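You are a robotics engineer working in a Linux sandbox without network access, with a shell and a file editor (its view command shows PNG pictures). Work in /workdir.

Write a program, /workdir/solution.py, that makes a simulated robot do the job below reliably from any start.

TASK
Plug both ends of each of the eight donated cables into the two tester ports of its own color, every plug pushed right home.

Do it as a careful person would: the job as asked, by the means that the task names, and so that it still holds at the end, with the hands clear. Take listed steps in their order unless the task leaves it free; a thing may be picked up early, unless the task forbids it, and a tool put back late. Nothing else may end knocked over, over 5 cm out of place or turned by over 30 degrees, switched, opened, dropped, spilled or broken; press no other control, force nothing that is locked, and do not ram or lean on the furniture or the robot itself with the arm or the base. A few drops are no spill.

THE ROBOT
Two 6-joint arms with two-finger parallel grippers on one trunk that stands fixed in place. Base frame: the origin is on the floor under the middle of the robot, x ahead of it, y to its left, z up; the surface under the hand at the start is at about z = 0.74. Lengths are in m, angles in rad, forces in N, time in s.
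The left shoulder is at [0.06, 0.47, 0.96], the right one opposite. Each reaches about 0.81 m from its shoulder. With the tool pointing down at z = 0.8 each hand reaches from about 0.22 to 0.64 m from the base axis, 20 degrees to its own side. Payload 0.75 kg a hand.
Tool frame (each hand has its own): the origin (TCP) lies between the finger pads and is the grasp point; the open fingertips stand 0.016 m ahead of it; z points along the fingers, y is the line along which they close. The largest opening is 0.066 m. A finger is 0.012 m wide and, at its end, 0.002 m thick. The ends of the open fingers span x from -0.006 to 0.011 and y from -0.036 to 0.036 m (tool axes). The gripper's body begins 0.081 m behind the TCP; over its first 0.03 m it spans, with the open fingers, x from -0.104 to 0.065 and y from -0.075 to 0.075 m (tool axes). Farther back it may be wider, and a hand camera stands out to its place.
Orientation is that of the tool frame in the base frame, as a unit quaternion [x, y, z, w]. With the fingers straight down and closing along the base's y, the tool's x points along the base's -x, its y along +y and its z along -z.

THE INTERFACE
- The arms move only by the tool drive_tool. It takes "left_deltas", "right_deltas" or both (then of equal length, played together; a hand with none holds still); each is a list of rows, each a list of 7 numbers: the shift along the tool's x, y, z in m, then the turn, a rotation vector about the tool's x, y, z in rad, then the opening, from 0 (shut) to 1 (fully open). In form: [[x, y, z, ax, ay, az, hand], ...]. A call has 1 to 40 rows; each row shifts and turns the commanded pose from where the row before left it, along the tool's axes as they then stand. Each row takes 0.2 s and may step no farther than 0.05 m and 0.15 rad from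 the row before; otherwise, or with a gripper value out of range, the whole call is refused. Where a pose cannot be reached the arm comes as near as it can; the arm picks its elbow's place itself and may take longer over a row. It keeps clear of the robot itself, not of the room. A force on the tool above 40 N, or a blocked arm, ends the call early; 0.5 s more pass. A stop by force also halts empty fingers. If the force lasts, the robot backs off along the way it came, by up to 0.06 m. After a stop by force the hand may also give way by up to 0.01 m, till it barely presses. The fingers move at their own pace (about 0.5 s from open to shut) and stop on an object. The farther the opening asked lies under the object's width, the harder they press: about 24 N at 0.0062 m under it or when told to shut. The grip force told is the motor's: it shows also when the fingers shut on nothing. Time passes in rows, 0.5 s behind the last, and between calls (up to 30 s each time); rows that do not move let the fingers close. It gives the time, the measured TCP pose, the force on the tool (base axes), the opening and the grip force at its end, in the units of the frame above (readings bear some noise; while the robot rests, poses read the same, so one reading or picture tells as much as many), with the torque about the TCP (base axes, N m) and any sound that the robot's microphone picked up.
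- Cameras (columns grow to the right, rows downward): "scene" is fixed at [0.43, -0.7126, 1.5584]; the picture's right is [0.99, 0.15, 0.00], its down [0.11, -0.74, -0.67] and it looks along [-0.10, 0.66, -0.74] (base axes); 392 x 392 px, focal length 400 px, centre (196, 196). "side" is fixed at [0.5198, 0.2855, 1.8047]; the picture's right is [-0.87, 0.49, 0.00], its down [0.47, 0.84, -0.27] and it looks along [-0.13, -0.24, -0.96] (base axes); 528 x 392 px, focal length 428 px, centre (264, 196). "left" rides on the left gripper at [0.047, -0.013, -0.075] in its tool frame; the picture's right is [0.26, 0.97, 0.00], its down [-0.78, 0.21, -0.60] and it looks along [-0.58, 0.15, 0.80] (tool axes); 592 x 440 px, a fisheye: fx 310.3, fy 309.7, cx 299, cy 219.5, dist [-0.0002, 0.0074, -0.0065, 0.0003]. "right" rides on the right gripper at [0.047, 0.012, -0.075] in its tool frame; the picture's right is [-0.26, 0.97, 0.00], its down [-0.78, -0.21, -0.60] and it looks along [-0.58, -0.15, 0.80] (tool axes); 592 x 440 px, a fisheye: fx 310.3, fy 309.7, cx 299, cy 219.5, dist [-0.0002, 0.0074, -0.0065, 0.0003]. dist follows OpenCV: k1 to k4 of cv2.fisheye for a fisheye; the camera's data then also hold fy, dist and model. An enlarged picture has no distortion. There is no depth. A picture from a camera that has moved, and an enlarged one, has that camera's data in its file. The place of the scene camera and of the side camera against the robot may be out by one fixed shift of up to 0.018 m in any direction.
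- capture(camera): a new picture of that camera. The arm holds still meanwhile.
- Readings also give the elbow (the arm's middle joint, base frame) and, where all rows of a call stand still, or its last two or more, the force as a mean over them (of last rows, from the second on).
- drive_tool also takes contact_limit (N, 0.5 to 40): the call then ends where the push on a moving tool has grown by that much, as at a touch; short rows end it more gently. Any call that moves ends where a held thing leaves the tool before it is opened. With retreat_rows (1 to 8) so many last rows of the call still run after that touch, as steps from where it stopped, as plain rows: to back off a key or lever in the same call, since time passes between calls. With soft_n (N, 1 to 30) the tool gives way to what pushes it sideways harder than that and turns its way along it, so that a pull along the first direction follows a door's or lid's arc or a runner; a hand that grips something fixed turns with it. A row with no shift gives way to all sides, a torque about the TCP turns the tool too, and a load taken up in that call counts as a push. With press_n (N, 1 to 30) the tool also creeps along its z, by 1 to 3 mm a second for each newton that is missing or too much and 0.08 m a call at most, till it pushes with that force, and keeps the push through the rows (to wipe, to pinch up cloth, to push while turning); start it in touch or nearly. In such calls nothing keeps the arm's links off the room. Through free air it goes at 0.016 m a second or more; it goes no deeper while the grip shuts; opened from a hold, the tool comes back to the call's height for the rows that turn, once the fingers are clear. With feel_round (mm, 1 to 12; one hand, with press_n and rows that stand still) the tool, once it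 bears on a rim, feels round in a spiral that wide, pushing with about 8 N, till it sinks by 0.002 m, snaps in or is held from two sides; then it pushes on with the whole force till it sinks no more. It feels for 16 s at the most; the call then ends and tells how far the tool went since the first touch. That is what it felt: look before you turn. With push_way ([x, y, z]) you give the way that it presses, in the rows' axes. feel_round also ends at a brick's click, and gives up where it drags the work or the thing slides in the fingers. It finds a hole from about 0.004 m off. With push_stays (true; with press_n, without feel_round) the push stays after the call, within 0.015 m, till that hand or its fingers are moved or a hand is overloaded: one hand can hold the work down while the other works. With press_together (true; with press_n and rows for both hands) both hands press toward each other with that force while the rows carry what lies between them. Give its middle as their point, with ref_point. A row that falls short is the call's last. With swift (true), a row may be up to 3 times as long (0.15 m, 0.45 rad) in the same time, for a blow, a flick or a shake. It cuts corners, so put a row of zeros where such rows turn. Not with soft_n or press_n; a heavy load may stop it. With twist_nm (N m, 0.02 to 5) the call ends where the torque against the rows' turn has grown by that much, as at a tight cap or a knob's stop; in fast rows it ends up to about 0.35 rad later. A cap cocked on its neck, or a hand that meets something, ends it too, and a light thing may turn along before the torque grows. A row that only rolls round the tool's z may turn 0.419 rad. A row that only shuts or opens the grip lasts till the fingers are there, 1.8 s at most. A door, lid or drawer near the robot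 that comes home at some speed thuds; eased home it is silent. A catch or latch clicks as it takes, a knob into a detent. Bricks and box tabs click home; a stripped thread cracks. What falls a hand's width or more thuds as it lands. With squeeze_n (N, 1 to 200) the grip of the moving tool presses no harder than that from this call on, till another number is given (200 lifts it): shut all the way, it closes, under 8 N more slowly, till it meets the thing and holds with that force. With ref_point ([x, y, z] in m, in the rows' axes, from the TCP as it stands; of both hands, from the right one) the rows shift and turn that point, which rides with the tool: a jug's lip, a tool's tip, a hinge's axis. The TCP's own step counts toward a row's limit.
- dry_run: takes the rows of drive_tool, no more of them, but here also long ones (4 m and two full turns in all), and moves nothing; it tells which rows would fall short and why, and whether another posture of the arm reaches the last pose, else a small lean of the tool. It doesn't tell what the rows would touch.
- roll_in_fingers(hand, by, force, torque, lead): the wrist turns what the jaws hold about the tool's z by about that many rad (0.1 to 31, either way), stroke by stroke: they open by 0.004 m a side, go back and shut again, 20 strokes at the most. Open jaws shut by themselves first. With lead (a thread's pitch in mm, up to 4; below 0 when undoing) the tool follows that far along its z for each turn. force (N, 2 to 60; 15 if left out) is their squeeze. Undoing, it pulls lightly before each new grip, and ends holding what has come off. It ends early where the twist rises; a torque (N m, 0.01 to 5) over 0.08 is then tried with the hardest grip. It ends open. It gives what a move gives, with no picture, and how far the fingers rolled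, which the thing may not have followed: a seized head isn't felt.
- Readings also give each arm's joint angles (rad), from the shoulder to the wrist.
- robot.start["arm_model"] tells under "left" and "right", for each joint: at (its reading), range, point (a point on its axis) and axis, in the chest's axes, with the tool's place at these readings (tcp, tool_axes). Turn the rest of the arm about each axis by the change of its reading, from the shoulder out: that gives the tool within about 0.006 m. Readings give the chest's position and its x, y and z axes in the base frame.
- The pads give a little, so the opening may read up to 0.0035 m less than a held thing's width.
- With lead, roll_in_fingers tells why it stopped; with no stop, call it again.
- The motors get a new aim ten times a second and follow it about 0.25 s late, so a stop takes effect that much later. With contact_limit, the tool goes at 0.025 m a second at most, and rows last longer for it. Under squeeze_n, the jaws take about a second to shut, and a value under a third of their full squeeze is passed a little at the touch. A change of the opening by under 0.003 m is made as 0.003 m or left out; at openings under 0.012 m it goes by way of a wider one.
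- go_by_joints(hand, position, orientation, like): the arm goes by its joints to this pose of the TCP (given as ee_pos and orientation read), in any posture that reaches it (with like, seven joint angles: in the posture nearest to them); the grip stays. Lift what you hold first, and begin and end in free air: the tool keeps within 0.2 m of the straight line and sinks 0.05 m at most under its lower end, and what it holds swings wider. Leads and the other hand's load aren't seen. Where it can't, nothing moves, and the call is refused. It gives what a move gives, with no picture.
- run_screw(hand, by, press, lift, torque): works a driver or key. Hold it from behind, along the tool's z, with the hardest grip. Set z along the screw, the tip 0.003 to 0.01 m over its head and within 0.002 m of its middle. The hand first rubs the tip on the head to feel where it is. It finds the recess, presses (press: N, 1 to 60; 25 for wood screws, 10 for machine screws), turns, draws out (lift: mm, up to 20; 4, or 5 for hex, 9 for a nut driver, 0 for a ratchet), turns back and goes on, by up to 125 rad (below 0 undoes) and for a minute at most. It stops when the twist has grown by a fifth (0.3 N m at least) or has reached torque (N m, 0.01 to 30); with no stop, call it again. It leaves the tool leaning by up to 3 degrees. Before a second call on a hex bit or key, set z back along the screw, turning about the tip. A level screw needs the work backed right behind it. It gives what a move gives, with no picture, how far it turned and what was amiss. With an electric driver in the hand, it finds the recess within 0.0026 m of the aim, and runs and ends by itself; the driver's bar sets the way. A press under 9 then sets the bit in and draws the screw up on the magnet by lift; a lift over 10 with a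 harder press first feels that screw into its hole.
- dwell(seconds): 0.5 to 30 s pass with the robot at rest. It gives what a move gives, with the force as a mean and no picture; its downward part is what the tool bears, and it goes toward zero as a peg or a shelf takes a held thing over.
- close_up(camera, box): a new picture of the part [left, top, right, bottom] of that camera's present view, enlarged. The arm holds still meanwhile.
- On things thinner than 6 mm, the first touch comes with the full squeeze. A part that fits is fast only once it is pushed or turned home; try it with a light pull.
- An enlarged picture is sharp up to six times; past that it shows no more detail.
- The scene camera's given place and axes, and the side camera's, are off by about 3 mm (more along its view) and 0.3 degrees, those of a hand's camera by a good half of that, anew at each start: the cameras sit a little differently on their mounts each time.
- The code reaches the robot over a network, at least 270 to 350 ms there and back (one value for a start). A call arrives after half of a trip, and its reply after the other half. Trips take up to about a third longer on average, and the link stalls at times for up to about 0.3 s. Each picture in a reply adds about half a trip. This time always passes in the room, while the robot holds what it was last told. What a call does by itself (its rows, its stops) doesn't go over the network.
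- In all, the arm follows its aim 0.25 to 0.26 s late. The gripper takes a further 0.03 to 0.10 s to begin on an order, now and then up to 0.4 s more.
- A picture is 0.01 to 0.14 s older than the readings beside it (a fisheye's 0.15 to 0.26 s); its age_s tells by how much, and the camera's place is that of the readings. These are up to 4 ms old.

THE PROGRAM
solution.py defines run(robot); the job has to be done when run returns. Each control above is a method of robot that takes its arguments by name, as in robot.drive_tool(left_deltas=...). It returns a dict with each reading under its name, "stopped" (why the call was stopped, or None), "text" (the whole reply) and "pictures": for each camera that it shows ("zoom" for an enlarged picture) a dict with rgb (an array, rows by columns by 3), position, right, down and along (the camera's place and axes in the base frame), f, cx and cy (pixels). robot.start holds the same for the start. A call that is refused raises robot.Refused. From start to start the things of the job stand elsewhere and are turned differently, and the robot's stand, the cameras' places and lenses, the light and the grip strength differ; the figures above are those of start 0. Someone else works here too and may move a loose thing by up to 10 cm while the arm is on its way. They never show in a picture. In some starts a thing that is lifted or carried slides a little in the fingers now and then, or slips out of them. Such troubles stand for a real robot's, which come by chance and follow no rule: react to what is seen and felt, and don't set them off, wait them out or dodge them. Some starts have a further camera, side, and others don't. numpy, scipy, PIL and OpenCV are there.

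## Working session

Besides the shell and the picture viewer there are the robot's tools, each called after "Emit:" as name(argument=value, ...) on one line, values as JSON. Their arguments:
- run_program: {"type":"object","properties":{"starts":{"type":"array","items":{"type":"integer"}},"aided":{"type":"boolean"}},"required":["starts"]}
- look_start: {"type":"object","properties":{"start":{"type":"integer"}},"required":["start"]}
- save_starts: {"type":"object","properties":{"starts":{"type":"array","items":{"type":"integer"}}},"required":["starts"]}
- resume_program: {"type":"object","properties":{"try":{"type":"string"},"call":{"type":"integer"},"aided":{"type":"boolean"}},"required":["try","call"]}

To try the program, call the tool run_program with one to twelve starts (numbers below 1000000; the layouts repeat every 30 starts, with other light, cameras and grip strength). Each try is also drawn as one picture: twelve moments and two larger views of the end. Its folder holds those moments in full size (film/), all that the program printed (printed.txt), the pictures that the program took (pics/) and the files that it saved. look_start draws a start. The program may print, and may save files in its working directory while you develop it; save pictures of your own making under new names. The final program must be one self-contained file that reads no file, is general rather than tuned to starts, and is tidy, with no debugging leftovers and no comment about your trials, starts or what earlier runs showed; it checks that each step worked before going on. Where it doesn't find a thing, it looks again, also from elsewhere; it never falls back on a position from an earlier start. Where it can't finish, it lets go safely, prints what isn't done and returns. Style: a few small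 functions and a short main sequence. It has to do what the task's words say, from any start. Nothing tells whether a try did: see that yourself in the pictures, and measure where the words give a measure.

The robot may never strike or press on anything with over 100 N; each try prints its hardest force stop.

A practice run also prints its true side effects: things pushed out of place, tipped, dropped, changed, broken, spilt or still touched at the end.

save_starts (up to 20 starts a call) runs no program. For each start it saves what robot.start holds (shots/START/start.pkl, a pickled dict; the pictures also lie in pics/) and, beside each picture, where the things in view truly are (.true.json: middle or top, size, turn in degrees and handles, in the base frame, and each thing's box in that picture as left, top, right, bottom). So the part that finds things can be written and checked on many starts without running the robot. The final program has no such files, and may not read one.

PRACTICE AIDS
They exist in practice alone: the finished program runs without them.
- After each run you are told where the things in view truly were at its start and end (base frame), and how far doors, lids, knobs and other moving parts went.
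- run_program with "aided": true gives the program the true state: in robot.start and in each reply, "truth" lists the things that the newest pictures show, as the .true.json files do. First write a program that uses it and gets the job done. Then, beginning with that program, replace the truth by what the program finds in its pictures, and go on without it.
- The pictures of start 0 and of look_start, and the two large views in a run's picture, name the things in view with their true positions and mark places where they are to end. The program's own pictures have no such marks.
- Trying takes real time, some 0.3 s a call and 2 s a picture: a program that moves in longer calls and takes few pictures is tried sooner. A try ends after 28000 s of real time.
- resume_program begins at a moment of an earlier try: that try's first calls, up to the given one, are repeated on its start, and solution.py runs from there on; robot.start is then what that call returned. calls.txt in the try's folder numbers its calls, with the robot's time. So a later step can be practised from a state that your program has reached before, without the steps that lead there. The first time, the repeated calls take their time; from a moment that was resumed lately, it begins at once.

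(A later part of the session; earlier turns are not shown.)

```bash
cd /workdir && cat src/e_plan.py src/f_act.py
```

```text
# ---------------------------------------------------------------- planning

Plug = namedtuple("Plug", "colour kind where")
Port = namedtuple("Port", "colour side")
TILTS = np.radians(np.arange(10, 46, 5))
ALL_TILTS = np.radians([-30, -20, -10, 0, 7, 15, 22, 30, 40])
ON_BODY, ON_SLEEVE = -0.002, -HALF_BODY - 0.007
LANE_HALF, LOOP_X, BACK_X = 0.05, -0.19, -0.215


def ports_of(colour):
    return [Port(colour, 1), Port(colour, -1)]


def port_pose(port):
    return pose([0, panel_y(port.colour) + port.side * PORT_OFFSET, PORT_Z])


def port_kind(port):
    return PORT_KINDS[port.colour][port.side < 0]


def seated(port, depth=None, roll=0.0, yaw=0.0, droop=0.0):
    """The pose of a port's plug with its tip this deep in; right home if no depth is given."""
    tip = port_kind(port).tip
    return (port_pose(port) @ twist([0, 0, 0, 0, -droop, yaw])
            @ pose([(tip if depth is None else depth) - tip - HALF_BODY, 0, 0], turn("x", roll)))


def tip_of(where, port):
    """Where the tip of a plug is, from the mouth of its port."""
    return carry(inverse(port_pose(port)) @ where, [HALF_BODY + port_kind(port).tip, 0, 0])


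def heading(where):
    return np.arctan2(where[1, 0], where[0, 0])


def top_up(where, kind):
    """The pose, rolled about the plug's axis so that its z leaves the side that is most nearly on top."""
    roll = np.arctan2(where[2, 1], where[2, 2])
    return where @ pose(rotation=turn("x", -roll if kind.round else -np.pi / 2 * round(roll / (np.pi / 2))))


def hold(tilt, along=ON_BODY):
    """The tool's pose in the frame of a plug that lies between the pads."""
    return tool_pose([along, 0, 0], 0, tilt) @ pose(-PAD)


def grip_pose(where, tilt, along=ON_BODY):
    tool = where @ hold(tilt, along)
    return shifted(tool, where[:3, 2] / where[2, 2] * max(0, 0.0015 - carry(tool, FINGER_TIPS)[:, 2].min()))


def in_lane(points, colour):
    """Whether a plug there would lie under this colour's cable once that is plugged in."""
    return (abs(points[..., 1] - panel_y(colour)) < LANE_HALF) & (points[..., 0] > LOOP_X)


def port_efforts(hand, port, holding=hold):
    """For each tilt of the fingers, the least effort of pushing the plug in and the roll that gives it."""
    rolls = np.radians([0, -12, 12, -24, 24] if port_kind(port).round or holding is not hold else [0])
    return [min((hand.effort(seated(port, None, roll) @ holding(tilt)) + 6 * abs(roll) + 3 * abs(tilt - 0.4), roll)
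                for roll in rolls) for tilt in TILTS]


def plan_insertion(hand, where, efforts):
    """The effort, tilt and roll with which this hand best takes a plug and pushes it in."""
    return min((max(effort, 0.75 * hand.effort(grip_pose(where, tilt))) + 0.2 * effort, tilt, roll)
               if effort < np.inf else (np.inf, tilt, roll) for tilt, (effort, roll) in zip(TILTS, efforts))


def skewed(where, skew):
    """The pose, turned by skew toward the straight ahead."""
    return pose(where[:3, 3], turn("z", -np.sign(heading(where)) * skew) @ where[:3, :3])


def plan_handling(hand, where, place=None, along=ON_BODY):
    """The effort, tilt and skew with which this hand best takes a plug and lays it down at place.

    Fingers that stand askew turn the plug as they shut.
    """
    laying = [0 if place is None else hand.effort(grip_pose(place, tilt, along)) for tilt in ALL_TILTS]
    return min((max(hand.effort(grip_pose(skewed(where, skew), tilt, along)), 1.5 * other - 15)
                + 3 * abs(tilt - 0.2) + 40 * skew, tilt, skew)
               for skew in (0, 0.4, 0.8) for tilt, other in zip(ALL_TILTS, laying))


def half_width(kind, along):
    return 0.0045 if along < -HALF_BODY else kind.width / 2


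def finger_gaps(table, plug, along):
    """How much of the table is free on the left and on the right of a plug, where the fingers come down."""
    gaps = np.arange(0.0015, 0.0121, 0.0005)
    x, y = np.meshgrid(along + np.linspace(-0.007, 0.006, 14), half_width(plug.kind, along) + gaps)
    taken = [table.read(table.things, carry(plug.where, np.dstack([x, side * y, 0 * x]))).mean(1) > 0.2 for side in (1, -1)]
    return np.array([gaps[np.argmax(np.r_[row[:-1], True])] for row in taken])


def plan_grip(table, plug):
    """The place along a plug where the fingers have the most room; on its sleeve only if its body is hemmed in."""
    costs = {ON_BODY: 0, -0.005: 0.4, 0.001: 0.4, -0.008: 1, ON_SLEEVE: 7}
    return min(costs, key=lambda along: costs[along] + np.sum((500 * np.maximum(0.0085 - finger_gaps(table, plug, along), 0)) ** 2))


# ---------------------------------------------------------------- seeing a plug closely

RESTING = [0.005, 0.005, 1e-4, 1e-4, 1e-4, 0.15]
LOOSE = [0.005, 0.005, 0.003, 0.3, 0.15, 0.15]
JUST_TAKEN = [0.001, 0.001, 0.0004, 0.003, 0.01, 0.003]
FIRM = [0.0005, 0.0003, 0.0005, 0.003, 0.1, 0.003]
SLID = [0.003, 0.001, 0.0015, 0.003, 0.1, 0.003]
LEVEL_IN_PORT = [0.004, 0.0004, 0.0004, 0.001, 0.005, 0.05]
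ASKEW_IN_PORT = [0.004, 0.0004, 0.0004, 0.03, 0.1, 0.1]
FINE = (0.003, 0.0015, 0.001)


def best(fits):
    return max(fits, key=lambda fit: fit[1])


def identify(zoom, plug):
    """The kind and pose of a plug that fit the picture best, and how well; lying flat is preferred."""
    fits = []
    for kind in dict.fromkeys(PORT_KINDS[plug.colour]):
        trials = [(0, RESTING, 0.06)] + [(roll, LOOSE, 0) for roll in ((0,) if kind.round else (0, -0.7, 0.7, 1.57))]
        for roll, slack, bonus in trials:
            height = max(abs(np.sin(roll)) * kind.width, np.cos(roll) * kind.height) / 2
            start = pose([*plug.where[:2, 3], height], turn("z", heading(plug.where)) @ turn("x", roll))
            where, share = fit_plug([zoom], plug.colour, kind, start, slack, (0.005, *FINE))
            fits.append((Plug(plug.colour, kind, where), share + bonus))
    print("  fits", np.round([f[1] for f in fits], 2))  #DEV
    return best(fits)


def points_backward(zoom, plug):
    """Whether the cable shows at the end that was taken for the tip."""
    axis = np.outer([1, -1], np.linspace(0.022, 0.027, 8))[..., None] * FORWARD
    front, rear = colour_signal(zoom.sample(zoom.project(carry(plug.where, axis))), plug.colour).mean(1)
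    return front > 1.2 * max(rear, 0.04)


def inspect(hand, plug):
    """Looks at a plug from just above it; gives it as it truly lies and what else lies around it."""
    hovers = [(shifted(tool_pose(plug.where[:3, 3], heading(plug.where) * share, tilt) @ pose([0, 0, -0.08]),
                       UP * 0.08 * (1 - np.cos(tilt))), 10 * (1 - share) + 8 * abs(tilt - 0.25))
              for share in (1, 0.5, 0) for tilt in ALL_TILTS]
    hover, ease = best((hover, -hand.effort(hover) - cost) for hover, cost in hovers)
    if ease == -np.inf:
        raise Setback("the plug is out of reach")
    hand.opening = 0.05
    hand.travel(hover)
    table = TableMap(hand.look())
    near = [where for _, where in spot_plugs(table, plug.colour) if distance(where, plug.where) < 0.02]
    zoom = hand.look_at(plug.where[:3, 3], 0.036)
    seen, share = identify(zoom, plug)
    if share < 0.8 and near:
        seen, share = best([(seen, share), identify(zoom, plug._replace(where=near[0]))])
    if points_backward(zoom, seen):
        seen, share = identify(zoom, seen._replace(where=seen.where @ pose(rotation=turn("z", np.pi))))
    print("  inspect", seen.kind.name, fmt(seen.where), "share %.2f" % share)  #DEV
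    draw(seen.kind, seen.where)  #DEV
    if share < 0.45:
        raise Mirage(plug)
    for part in (body_points(seen.kind), SLEEVE):
        table.erase(hand.view, carry(seen.where, part))
    return seen._replace(where=top_up(seen.where, seen.kind)), table


def measure(hand, slack):
    """Finds where the held plug sits between the fingers now; it may have slid or swung there."""
    expected = hand.pose @ hand.held
    zoom = hand.look_at(expected[:3, 3], 0.03)

    def fit(start, slack):
        return fit_plug([zoom], hand.plug.colour, hand.plug.kind, start, slack, FINE, "ends")

    where, share = fit(expected, slack)
    if share < 0.25 or distance(where, expected) > 0.002:
        where, share = best([(where, share + 0.02)] + [fit(expected @ twist([x, 0, 0, 0, pitch, 0]), SLID)
                                                       for x in (0, -0.004, 0.004, -0.008, 0.008) for pitch in (0, -0.25, 0.25)])
    draw(hand.plug.kind, expected, where)  #DEV
    print("  measure", fmt(inverse(expected) @ where), "share %.2f" % share)  #DEV
    if share < 0.19:
        raise Setback("the plug doesn't show in the fingers")
    hand.held = inverse(hand.pose) @ where


def fit_in_port(views, port, slack, droops=(0,)):
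    """The pose of the plug that sticks in a port, and the share of its outline that shows it."""
    kind = port_kind(port)
    return best(fit_plug(views, port.colour, kind, seated(port, depth, 0, yaw, droop), slack, FINE, "rear", HALF_BODY + kind.tip - depth)
                for depth in np.arange(kind.tip, -0.004, -0.003) for yaw in (0, -0.12, 0.12, -0.25, 0.25) for droop in droops)


def view_panel(hand, colour):
    hand.opening = FULL_OPENING
    hand.travel(min((tool_pose([-0.1, panel_y(colour), 0.14], 0, tilt) for tilt in TILTS[1:]), key=lambda tool: hand.effort(tool) // 35))
    hand.look()
    return hand.look_at(np.array([-0.02, panel_y(colour), PORT_Z]), 0.05)


# ---------------------------------------------------------------- moving a plug

LIFT, PAD_GIVE = 0.018, 0.0011


def pick(hand, plug, table, tilt, skew, along):
    """Brings the open fingers down on either side of a plug, clear of its neighbours, and shuts them."""
    left, right = np.clip((finger_gaps(table, plug, along) - 0.0025) / 2, 0.0015, 0.0045)
    where = skewed(plug.where, skew)
    tool = grip_pose(where @ pose([0, (left - right) / 2, 0]), tilt, along)
    hand.opening = 2 * half_width(plug.kind, along) / np.cos(skew) + 0.012 * np.tan(skew) + left + right
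    hand.move(shifted(tool @ pose([0, 0, -0.028]), 0.03 * UP), tool @ pose([0, 0, -0.028]))
    lead = hand.arrive(tool @ pose([0, 0, -0.019]), tool[:3, 2], 0.0008, 3)
    hand.command(hand.angles_for(tool) + lead, stride=0.005, soft_n=30, contact_limit=15)
    print("  at grip", fmt(inverse(tool) @ hand.pose), hand.reply["stopped"])  #DEV
    if hand.misses(tool) > 0.007:
        raise Setback("the fingers met something")
    hand.grip(0.0)
    print("  width %.1f of %.1f" % (1000 * hand.width, 1000 * plug.kind.width), "along", 1000 * along, "gaps", 1000 * finger_gaps(table, plug, along))  #DEV
    if hand.width < 0.002:
        raise Setback("the fingers missed the plug")
    held = inverse(hand.pose) @ where
    hand.plug = plug
    hand.held = pose(held[:3, 3] * (1, 0, 1), FINGERS_DOWN @ turn("y", -np.arctan2(-held[2, 0], -held[0, 0])))


def route(hand, goal, shut_lanes):
    """Poses that take the held plug low over the table to goal, passing plugged cables at their far end."""
    start = hand.pose @ hand.held
    height = max(start[2, 3] + 0.008, goal[2, 3])
    line = np.linspace(start[:3, 3], goal[:3, 3], 30)
    if not any(in_lane(line, colour).any() for colour in shut_lanes):
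        return [at_height(start, height), goal]
    x = min(start[0, 3], LOOP_X + 0.02)
    height = max(height, 0.045 if x > LOOP_X - 0.01 else 0)
    return [at_height(start, height), pose([x, start[1, 3], height], start[:3, :3]), pose([x, goal[1, 3], height], goal[:3, :3]), goal]


def let_go(hand):
    hand.plug = None
    hand.grip(min(max(hand.width + 0.009, 0.018), FULL_OPENING))
    back = hand.pose @ pose([0, 0, -0.02])
    hand.move(back, at_height(back, max(TRAVEL_Z, back[2, 3] + 0.02)))


def lay(hand, place, shut_lanes):
    """Sets the held plug down; a flat one that was taken standing on its edge is tipped over."""
    kind = hand.plug.kind
    if not kind.round and abs(hand.width + PAD_GIVE - kind.height) < 0.0006:
        place = min((shifted(place, 0.01 * UP) @ pose(rotation=turn("x", roll)) for roll in (0.85, -0.85, 0)),
                    key=lambda place: hand.effort(place @ inverse(hand.held)) // 80)
    lowest = carry(place @ inverse(hand.held), FINGER_TIPS)[:, 2].min()
    hand.bring(*route(hand, shifted(place, UP * LIFT), shut_lanes), shifted(place, UP * max(0.0005, 0.002 - lowest)))
    let_go(hand)


# ---------------------------------------------------------------- plugging in

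STEP, MOST_FORCE, ENTERED = 0.002, 28, 0.003
AIMS = np.array([(0, 0, 0), (0, 0.0006, -0.0008), (0, -0.0006, 0.0008), (0, 0.0006, 0.0008), (0, -0.0006, -0.0008)])
WIGGLES = np.array([(0, 3, 0), (0, -3, 0), (0, 4.5, 0), (0, -4.5, 0), (0, 0, 5), (0, 0, -5), (0, 3, 0), (0, -3, 0)])


def tip_offset(hand, port):
    return tip_of(hand.pose @ hand.held, port)


def axis_of(hand, port, roll, aside):
    """The tool's pose as a function of the held plug's depth in the port."""
    return lambda depth: shifted(seated(port, depth, roll), aside) @ inverse(hand.held)


def approach(hand, port, roll, aside):
    """Lines the tip up just before the mouth; gives the joint lead that keeps it moving straight."""
    axis = axis_of(hand, port, roll, aside)
    hand.move(axis(-0.02))
    hand.look()
    for _ in range(3):
        lead = hand.arrive(axis(-0.008), FORWARD, 0.0005, 2)
        for depth in (-0.005, -0.003, -0.0015):
            goal = hand.angles_for(axis(depth))
            hand.follow(goal + lead, stride=0.003, soft_n=30)
            lead = lead + 0.5 * (goal - hand.angles)
        print("   near", np.round(1000 * (tip_offset(hand, port) - aside), 1))  #DEV
        if np.linalg.norm((tip_offset(hand, port) - aside)[1:]) < 0.0007:
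            break
    return lead


def push(hand, port, roll, aside, lead, first_force=8, overshoot=0.002):
    """Pushes straight in, by short steps and with growing force, till the plug snaps home, sticks or slips.

    A tip that sticks at the mouth is wiggled.
    """
    axis, force, trim, wiggles = axis_of(hand, port, roll, aside), 0.0, np.zeros(6), 0
    offset, sideways = tip_offset(hand, port) - aside, np.zeros(3)
    trace = ""  #DEV
    for _ in range(50):
        depth, here = offset[0], hand.angles_for(axis(offset[0]))
        trim = 0.8 * trim + 0.3 * (here - hand.angles)
        load = hand.read[:3, :3] @ hand.pose[:3, :3].T @ (force * FORWARD + sideways)
        strain = load @ hand.chain.forward(here)[1][:3] / STIFFNESS
        if hand.command(hand.angles_for(axis(depth + STEP)) + lead + trim + strain, stride=0.003, soft_n=30):
            return
        offset = tip_offset(hand, port) - aside
        trace += " %.1f,%.1f,%.1f@%d/%d%s" % (*(1000 * tip_offset(hand, port)), force, np.linalg.norm(hand.wrench[:3]), "w" * bool(sideways.any()))  #DEV
        limit = min(first_force + 6000 * max(offset[0] - 0.0015, 0), MOST_FORCE) if offset[0] > -0.0015 else 4
        stuck = force >= limit and offset[0] - depth < 0.0004
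        if (hand.snapped or offset[0] > port_kind(port).tip + overshoot or abs(offset[1:]).max() > 0.004
                or np.linalg.norm(hand.wrench[:3]) > 37 or (stuck and (abs(offset[0]) > ENTERED or wiggles == len(WIGGLES)))):
            break
        sideways, wiggles = (WIGGLES[wiggles], wiggles + 1) if stuck else (np.zeros(3), wiggles)
        force = np.clip(force + 1500 * (0.0015 - offset[0] + depth), 0, limit) * (force > 0 or offset[0] > -0.001 or offset[0] - depth < 0.0002)
    print("  push" + trace, "SNAP" if hand.snapped else "no")  #DEV
    here = hand.angles_for(axis(offset[0]))
    hand.command(here + lead - FRICTION * np.sign(hand.angles_for(axis(offset[0] + STEP)) - here) + trim, stride=0.003, soft_n=30)


def insert(hand, port, roll, shut_lanes):
    """Brings the held plug to its port, pushes it in as far as it goes and lets go."""
    if abs(hand.width + PAD_GIVE - hand.plug.kind.width) > 0.0008:
        raise Setback("the fingers don't hold the plug by its sides")
    measure(hand, JUST_TAKEN)
    low = at_height(seated(port, -0.025 if hand.held[2, 0] < 0.5 else -0.045), 0.021)
    hand.bring(*route(hand, low, shut_lanes))
    for aim in AIMS:
        hand.look()
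        measure(hand, FIRM)
        if hand.effort(seated(port, None, roll) @ inverse(hand.held)) > 60:
            raise Setback("the plug has swung in the fingers")
        hand.snapped, aside = False, aim + (0, hand.bias, 0)
        push(hand, port, roll, aside, approach(hand, port, roll, aside))
        if hand.snapped:
            hand.bias += 0.35 * (np.clip(tip_offset(hand, port)[1], -0.001, 0.0013) - hand.bias)
        if hand.snapped or tip_offset(hand, port)[0] > ENTERED:
            return let_go(hand)
        hand.bring(seated(port, -0.015, roll), low, stride=0.006)
    raise Setback("the plug won't go in")


def hold_sleeve(tilt):
    return hold(tilt, ON_SLEEVE) @ pose([0.002, 0, 0.006])


def press_home(hand, port, zoom):
    """Straightens a plug that is part of the way in and pushes it from behind its shoulder, where the fingers can't slip."""
    (effort, roll), tilt = min(zip(port_efforts(hand, port, hold_sleeve), TILTS))
    if effort == np.inf:
        raise Setback("the port is out of reach")
    where = fit_in_port([zoom], port, LEVEL_IN_PORT)[0]
    hand.opening = 0.05
    hand.travel(at_height(seated(port, tip_of(where, port)[0] - 0.03, roll) @ hold_sleeve(tilt), TRAVEL_Z))
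    hand.look()
    where, share = fit_in_port([zoom, hand.look_at(where[:3, 3], 0.035)], port, ASKEW_IN_PORT, (0, 0.15))
    draw(port_kind(port), where)  #DEV
    print("  askew", fmt(inverse(seated(port)) @ where), np.round(1000 * tip_of(where, port), 1), "share %.2f" % share)  #DEV
    straight = seated(port, tip_of(where, port)[0], roll)
    tool = shifted(straight, carry(where, ON_SLEEVE * FORWARD) - carry(straight, ON_SLEEVE * FORWARD)) @ hold_sleeve(tilt)
    hand.opening, behind = 0.024, shifted(tool, -0.008 * FORWARD)
    hand.move(at_height(behind, TRAVEL_Z), behind)
    lead = hand.arrive(tool, FORWARD, 0.0008, 3)
    hand.grip(0.0)
    print("  press width %.1f" % (1000 * hand.width), "tilt %d" % np.degrees(tilt), fmt(inverse(tool) @ hand.pose))  #DEV
    hand.held, hand.snapped = inverse(hold_sleeve(tilt)), False
    if 0.002 < hand.width < 0.0095:
        hand.follow(hand.angles_for(straight @ hold_sleeve(tilt)) + lead, stride=0.003, soft_n=30)
        push(hand, port, roll, np.array([0, hand.bias, 0]), lead, MOST_FORCE, 0.01)
    let_go(hand)
```

```bash
cd /workdir && cat src/g_job.py src/c_spot.py
```

```text
# ---------------------------------------------------------------- the job

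ORDER = (0, 1, 2, 7, 6, 5, 3, 4)
PORTS = [port for colour in range(8) for port in ports_of(colour)]


class Bench:
    """The two hands, the state of the ports and what was last seen on the table."""

    def __init__(self, robot):
        self.hands = [Hand(robot, "left"), Hand(robot, "right")]
        self.filled, self.snapped, self.pressed, self.home = set(), set(), set(), set()
        self.plugs, self.mirages, self.tables, self.efforts, self.begun = [], [], [], {}, set()

    def use(self, hand):
        for other in self.hands:
            if other is not hand and not other.parked:
                other.travel(self.parking(other))
                other.parked = True
        return hand

    def parking(self, hand):
        return tool_pose([-0.2, self.middle() + 0.33 * hand.sign, 0.25])

    def hand_near(self, y):
        return self.hands[int(y < self.middle())]

    def middle(self):
        """Where the robot's middle plane meets the tester."""
        return np.mean([carry(hand.calibration.origin(), [0.4, 0, TABLE_Z])[1] for hand in self.hands])

    def shut_lanes(self, but=None):
        return {port.colour for port in self.filled} - {but}

    def open_ports(self, colour):
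        return [port for port in ports_of(colour) if port not in self.filled]

    def loose(self, colour):
        return [plug for plug in self.plugs if plug.colour == colour]


def calibrate(bench):
    """Each hand looks at the tester from several places, which shows how its arm's readings are off."""
    for hand in bench.hands:
        bench.use(hand)
        for x, y, z, yaw in ((-0.25, 0.3, 0.2, 0), (-0.25, 0.18, 0.18, 0.26), (-0.25, 0.05, 0.18, -0.17),
                             (-0.13, 0.1, 0.11, 0.17), (-0.12, 0.28, 0.1, -0.17)):
            hand.travel(tool_pose([x, bench.middle() + hand.sign * y, z], hand.sign * yaw, 0.3))
            hand.look()


def overlaps(plug, others):
    """Whether one of the others, of the same colour, takes up the same place."""
    return any(other.colour == plug.colour and np.all(abs(inverse(other.where) @ plug.where)[:2, 3] < (0.024, 0.011))
               for other in others)


def survey(bench, colour):
    """Finds the loose plugs around a colour's ports, looking farther afield till that colour's are all seen."""
    bench.tables, sightings = [], []
    lane = np.clip(panel_y(colour), -0.28, 0.28)
    for count, (x, aside) in enumerate(((-0.25, 0), (-0.15, 0), (-0.2, 0.12), (-0.2, -0.12), (-0.2, 0.3), (-0.2, -0.3))):
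        y = np.clip(lane + aside, -0.38, 0.38)
        hand = bench.use(bench.hand_near(y))
        hand.opening = FULL_OPENING
        hand.travel(min((tool_pose([x, y, 0.19], 0, tilt) for tilt in ALL_TILTS[3:7]), key=lambda tool: hand.effort(tool) // 35))
        bench.tables.append(TableMap(hand.look()))
        sightings += [(score, Plug(c, PORT_KINDS[c][0], where)) for c in range(8) if bench.open_ports(c)
                      for score, where in spot_plugs(bench.tables[-1], c) if abs(where[1, 3] - y) < 0.25]
        bench.plugs = []
        for score, plug in sorted(sightings, key=lambda sighting: -sighting[0]):
            if (score > (1.0 if count < 3 else 0.85) and len(bench.loose(plug.colour)) < len(bench.open_ports(plug.colour))
                    and not overlaps(plug, bench.plugs + bench.mirages)):
                bench.plugs.append(plug)
        if count and len(bench.loose(colour)) == len(bench.open_ports(colour)):
            break
    print(" survey", count + 1, *["%s(%d %d %d)" % (COLOURS[p.colour][:3], *(1000 * p.where[:2, 3]), np.degrees(heading(p.where))) for p in sorted(bench.plugs, key=lambda p: p.colour) if abs(p.where[1, 3] - lane) < 0.2])  #DEV


def free_places(bench, plug, wish, shut_lanes):
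    """Places where a plug can be laid down, the best first."""
    points = np.mgrid[BACK_X - 0.01:-0.09:0.01, -0.42:0.421:0.01].reshape(2, -1).T
    cost = np.linalg.norm(points - wish, axis=1)
    for table in bench.tables:
        others = cv2.blur((table.things & (table.labels != plug.colour)).astype(np.float32), (33, 45))
        cost += 0.3 * table.read(others, points) / len(bench.tables)
    for colour in shut_lanes:
        cost[np.any([in_lane(points + margin, colour) for margin in ((0.02, 0), (0, 0.012), (0, -0.012))], axis=0)] = np.inf
    for other in bench.plugs:
        if not overlaps(other, [plug]):
            cost[np.all(abs(points - other.where[:2, 3]) < (0.055, 0.033), axis=1)] = np.inf
    return [pose([*points[i], plug.kind.height / 2]) for i in np.argsort(cost)[:150] if cost[i] < np.inf]


def inserter(bench, where, port, lenience=0):
    """The hand that can take a plug from there and push it into the port with ease, if there is one."""
    hand, ease = best((hand, -plan_insertion(hand, where, bench.efforts[hand.side, port])[0]) for hand in bench.hands)
    easiest = min(min(bench.efforts[hand.side, port])[0] for hand in bench.hands)
    return hand if -ease < (1.2 + 0.3 * lenience) * max(31, easiest + 3) else None


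def relocate(bench, plug, wish, shut_lanes, port=None):
    """Lays a plug down near the wished place; with a port, where it can be taken to that port from.

    One that points back at the robot is taken end for end, and only turned part of the way.
    """
    backward = abs(heading(plug.where)) > 2.1
    flip = pose(rotation=turn("z", np.pi * backward))
    hand = bench.use(min(bench.hands, key=lambda hand: min(plan_handling(hand, plug.where @ flip)[0], 90)
                         + min(plan_handling(hand, pose([*wish, 0.006]))[0], 45)))
    plug, table = inspect(hand, plug)
    along, places = 0 if backward else plan_grip(table, plug), free_places(bench, plug, wish, shut_lanes)
    handy = (place for place in places[:40] if port is None or all(
        inserter(bench, place @ twist([-0.012, 0, 0, 0, 0, yaw]), port) for yaw in (-0.2, 0.2)))
    turned = [place @ twist([0, 0, 0, 0, 0, share * heading(plug.where)]) @ flip for share in (0.5, 0.7) for place in places[:40:2]]
    plug = plug._replace(where=plug.where @ flip)
    if plan_handling(hand, plug.where, None, along)[0] >= 90:
        raise Setback("the plug is out of reach")
    for place in turned if backward else chain(handy, places, turned):
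        if min(hand.effort(grip_pose(place, tilt)) for tilt in ALL_TILTS[1::2]) < 40:
            effort, tilt, skew = plan_handling(hand, plug.where, place, along)
            if effort < 90:
                print("  to", fmt(place)[[0, 1, 5]], hand.side, "tilt %d skew %d" % (np.degrees(tilt), np.degrees(skew)))  #DEV
                pick(hand, plug, table, tilt, skew, along)
                return lay(hand, place, bench.shut_lanes(plug.colour))
    raise Setback("there is no place to lay the plug")


def retreat(bench, plug):
    """The place behind the lanes where a plug can go without running into its twin, which follows along its own cable."""
    wish = np.array([BACK_X, plug.where[1, 3]])
    for twin in bench.loose(plug.colour):
        now, then = carry(inverse(twin.where), [plug.where[:3, 3], [*wish, 0]])[:, 1]
        if twin is not plug and abs(heading(twin.where)) < 0.9:
            wish[1] += np.sign(now) * np.clip(0.04 - np.sign(now) * then, 0, 0.06)
    return wish


def plug_in(bench, plug, port, tried):
    """Takes a plug to its port, or first to where a hand can do that."""
    hand, along = inserter(bench, plug.where, port, tried[port]), ON_BODY
    if hand:
        plug, table = inspect(bench.use(hand), plug)
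        port = port if plug.kind == port_kind(port) else Port(port.colour, -port.side)
        along = plan_grip(table, plug)
    if not hand or not inserter(bench, plug.where, port, tried[port] + 0.2) or along == ON_SLEEVE:
        tried[port] += 1
        return relocate(bench, plug, (-0.14, port_pose(port)[1, 3]), bench.shut_lanes(plug.colour), port)
    effort, tilt, roll = plan_insertion(hand, plug.where, bench.efforts[hand.side, port])
    print("  insert", port, hand.side, "effort %.0f tilt %d roll %d" % (effort, np.degrees(tilt), np.degrees(roll)))  #DEV
    if port in bench.filled or effort == np.inf:
        raise Setback("the plug can't be taken to its port")
    pick(hand, plug, table, tilt, 0, along)
    insert(hand, port, roll, bench.shut_lanes(plug.colour))
    bench.filled.add(port)
    if hand.snapped:
        bench.snapped.add(port)


def can_wait_for(bench, colour, other):
    """Whether this cable's plugs get to their ports without crossing the other's lane."""
    side = np.sign(other - colour)
    return all(side * (plug.where[1, 3] - panel_y(other)) > LANE_HALF for plug in bench.loose(colour))


def next_step(bench, colour, tried):
    """Does the one thing that this cable needs next: makes room for it, or plugs one end in."""
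    survey(bench, colour)
    outward = 1 if panel_y(colour) > 0 else -1
    mine = sorted(bench.loose(colour), key=lambda plug: -outward * plug.where[1, 3])
    port = max(bench.open_ports(colour), key=lambda port: outward * port.side)
    in_the_way = [plug for plug in bench.plugs if plug.colour != colour and in_lane(plug.where[:3, 3], colour)]
    if not mine:
        raise Setback("the plug can't be found")
    for other in (plug.colour for plug in in_the_way):
        if len(mine) == 2 and other not in bench.begun and can_wait_for(bench, colour, other):
            print(" wait for", COLOURS[other])  #DEV
            return plug_cable(bench, other)
    if in_the_way and tried["clearing"] < 5:
        tried["clearing"] += 1
        plug = max(in_the_way, key=lambda plug: plug.where[0, 3] - 2 * abs(retreat(bench, plug)[1] - plug.where[1, 3]))
        print(" clear", COLOURS[plug.colour])  #DEV
        return relocate(bench, plug, retreat(bench, plug), bench.shut_lanes() | {colour})
    if len(mine) == 2 and outward * (port_pose(port)[1, 3] - mine[1].where[1, 3]) < 0.025 and tried["spreading"] < 3:
        tried["spreading"] += 1
        print(" spread")  #DEV
        room = 0.05 if colour + outward in bench.shut_lanes() else 0.08
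        wish = (min(mine[1].where[0, 3], -0.1), port_pose(port)[1, 3] - outward * room)
        return relocate(bench, mine[1], wish, bench.shut_lanes(colour))
    plug_in(bench, mine[0], port, tried)


def review(bench, colour):
    """Sees which of a colour's ports have a plug and which of those are right home; gives the picture."""
    zoom = view_panel(bench.use(bench.hand_near(panel_y(colour))), colour)
    for port in ports_of(colour):
        where, share = fit_in_port([zoom], port, LEVEL_IN_PORT)
        print("  port", port.side, fmt(inverse(seated(port)) @ where), "share %.2f" % share)  #DEV
        short = port_kind(port).tip - tip_of(where, port)[0] if share > 0.14 else np.inf
        for record in (bench.filled, bench.home) + (bench.snapped, bench.pressed) * bool(short > 0.0025):
            record.discard(port)
        if short < np.inf:
            bench.filled.add(port)
        if port in bench.snapped or (port in bench.pressed and short < 0.0015 and abs(heading(where)) < 0.06):
            bench.home.add(port)
    return zoom


def finish(bench, port, zoom):
    """Presses a plug home that is only part of the way in."""
    hand = bench.use(min(bench.hands, key=lambda hand: min(bench.efforts[hand.side, port])))
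    press_home(hand, port, zoom)
    (bench.snapped if hand.snapped else bench.pressed).add(port)


def put_down(bench, hand):
    """Draws the held plug back from the tester and lays it at a free place."""
    back = shifted(hand.pose, FORWARD * min(0, -0.08 - hand.pose[0, 3]))
    hand.move(back, stride=0.01)
    where, shut_lanes = hand.pose @ hand.held, bench.shut_lanes(hand.plug.colour)
    places = free_places(bench, hand.plug, (-0.14, where[1, 3]), shut_lanes)[::3]
    lay(hand, next((place for place in places if hand.effort(place @ inverse(hand.held)) < 60), at_height(where, 0.007)), shut_lanes)


def recover(bench):
    """Sets down whatever a hand still holds and takes the hands up out of the way."""
    for hand in bench.hands:
        for attempt in range(4):
            try:
                if hand.plug and hand.width > 0.002 and attempt < 2:
                    put_down(bench, hand)
                if attempt < 3 and (hand.pose[2, 3] < TRAVEL_Z - 0.02 or not hand.opening):
                    let_go(hand)
                if attempt > 1 or hand.angles[4] < 0 or abs(hand.angles[3]) > 1.7 or distance(hand.aim, hand.read) > 0.025:
                    hand.straighten(bench.parking(hand))
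                break
            except (Setback, hand.robot.Refused) as reason:
                print("  recover", reason)  #DEV


def survives(bench, step, *arguments):
    """Does a step; if that goes wrong, it frees the hands and tells so."""
    try:
        step(bench, *arguments)
    except Mirage as mirage:
        print("  MIRAGE")  #DEV
        bench.mirages.append(mirage.args[0])
    except (Setback, bench.hands[0].robot.Refused) as reason:
        print("  SETBACK", reason)  #DEV
        recover(bench)
        return False
    return True


def advance(bench, colour, tried, unsure):
    """Checks on a cable's ports where that is due, and does what is needed next."""
    print(COLOURS[colour], "t=%d" % max(h.reply["time_s"] for h in bench.hands), mark(bench))  #DEV
    if unsure or not bench.open_ports(colour) or bench.filled.intersection(ports_of(colour)) - bench.snapped - bench.home:
        zoom = review(bench, colour)
        for port in ports_of(colour):
            if port in bench.filled - bench.home and tried["pressing", port] < 3:
                tried["pressing", port] += 1
                return finish(bench, port, zoom)
    if bench.open_ports(colour):
        return next_step(bench, colour, tried)
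    tried["all"] = 1


def plug_cable(bench, colour):
    """Works on one cable till both its plugs are seen to be home or too much has gone wrong.

    Tells whether there was nothing to do.
    """
    tried, unsure, bench.mirages = Counter(), colour in bench.shut_lanes(), []
    bench.begun.add(colour)
    for step in range(18):
        unsure = not survives(bench, advance, colour, tried, unsure)
        tried["setbacks"] += unsure
        if tried["all"] or tried["setbacks"] > 3:
            return step == 0
    return False


def run(robot):
    bench = Bench(robot)
    survives(bench, calibrate)
    bench.efforts = {(hand.side, port): port_efforts(hand, port) for hand in bench.hands for port in PORTS}
    for _ in range(LOG.get("rounds", 3)):
        bench.begun = set()
        if all([plug_cable(bench, colour) for colour in LOG.get("order", ORDER) if colour not in bench.begun]):
            break
    survives(bench, Bench.use, None)
    for port in PORTS:
        if port not in bench.home:
            print(f"Not done: the {COLOURS[port.colour]} plug in the {'left' if port.side > 0 else 'right'} port isn't home.")


# ---------------------------------------------------------------- the table from above

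class TableMap:
    """What a view shows on the table, as colour labels on a millimetre grid; rows run along x, columns along y."""

    ORIGIN, SHAPE = np.array([-0.42, -0.56]), (460, 1120)

    def __init__(self, view):
        x, y = np.indices(self.SHAPE) * 0.001 + self.ORIGIN[:, None, None]
        pixels = view.project(np.dstack([x, y, np.full(self.SHAPE, 0.006)]))
        rgb = view.sample(pixels)
        self.labels = classify(rgb)
        self.seen = view.inside(pixels) & ((x < -0.006) | (abs(y) > FACE_HALF_LENGTH + 0.01))
        light = cv2.GaussianBlur(rgb.min(2), (0, 0), 0.7)
        plain = ndimage.binary_erosion((self.labels == GREY) & self.seen, iterations=2)
        unshaded = cv2.morphologyEx(np.where(plain, light, 1), cv2.MORPH_CLOSE, np.ones((9, 9)))
        table = cv2.morphologyEx(unshaded, cv2.MORPH_OPEN, np.ones((41, 41)))
        self.labels[(self.labels == GREY) & (light > 1.13 * table + 0.01)] = WHITE
        chroma = np.ptp(rgb, axis=2)
        self.labels[(self.labels == PINK) & (chroma < 0.5 * cv2.dilate(chroma, np.ones((5, 5))))] = GREY
        self.labels[~self.seen] = DARK
        self.things = self.labels < DARK

    def cells(self, points):
        return np.clip(np.rint((points[..., :2] - self.ORIGIN) * 1000), 0, np.array(self.SHAPE) - 1).astype(int)

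    def erase(self, view, points):
        """Takes the hull of these points, as the view shows it, out of things."""
        corners = self.cells(view.hit(view.project(points), 0.006))[:, ::-1].astype(np.int32)
        mask = cv2.fillConvexPoly(np.zeros(self.SHAPE, np.uint8), cv2.convexHull(corners), 1)
        self.things &= ~ndimage.binary_dilation(mask, iterations=2)

    def read(self, grid, points):
        return grid[tuple(np.moveaxis(self.cells(points), -1, 0))]


def patch(x_range, y_range, mirror=False):
    points = np.mgrid[x_range[0]:x_range[1] + 0.1:2, y_range[0]:y_range[1] + 0.1:2].reshape(2, -1).T / 1000
    return np.vstack([points, points * (1, -1)]) if mirror else points


def spot_plugs(table, colour):
    """Rough poses of this colour's plugs, each with its score, best first."""
    gaps = ndimage.label(table.labels != colour)[0]
    mine = ((gaps == 0) | (np.bincount(gaps.ravel()) < 400)[gaps]).astype(np.float32)
    bulk = cv2.GaussianBlur(mine, (0, 0), 4)
    evidence = cv2.GaussianBlur(np.maximum(mine, 0.4 * (table.labels != GREY), dtype=np.float32), (0, 0), 0.8)
    half = 500 * max(kind.width for kind in PORT_KINDS[colour])
    core = 500 * min(kind.width for kind in PORT_KINDS[colour]) // 1 - 1
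    parts = ((patch((-11, 11), (-core, core)), 1), (patch((-11, 11), (half + 2, half + 4), True), -0.5),
             (patch((-24, -16), (-1, 1)), 0.3), (patch((-26, -19), (6, 8), True), -0.3),
             (patch((16, 20), (-4, 4)), -0.4))
    points = np.vstack([part for part, _ in parts])
    weights = np.hstack([np.full(len(part), weight / len(part)) for part, weight in parts])
    yaws, shifts = np.radians(np.arange(-180, 180, 7.5)), np.mgrid[-9:10:1.5, -9:10:1.5].reshape(2, -1).T / 1000
    turned = np.array([points @ turn("z", yaw)[:2, :2].T for yaw in yaws])
    peaks = np.argwhere((bulk > 0.5) & (bulk == cv2.dilate(bulk, np.ones((11, 11)))))
    lumpy = bulk - cv2.GaussianBlur(mine, (0, 0), 14)
    found = []
    for peak in peaks[np.argsort(-lumpy[tuple(peaks.T)])][:10] * 0.001 + table.ORIGIN:
        score = table.read(evidence, peak + shifts[:, None, None] + turned) @ weights
        shift, yaw = np.unravel_index(score.argmax(), score.shape)
        found.append((score.max(), pose([*(peak + shifts[shift]), 0.006], turn("z", yaws[yaw]))))
    kept = []
    for score, where in sorted(found, key=lambda item: -item[0]):
        if score > 0.75 and where[0, 3] > TABLE_EDGE and all(distance(where, other) > 0.012 for _, other in kept):
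            kept.append((score, where))
    return kept
```

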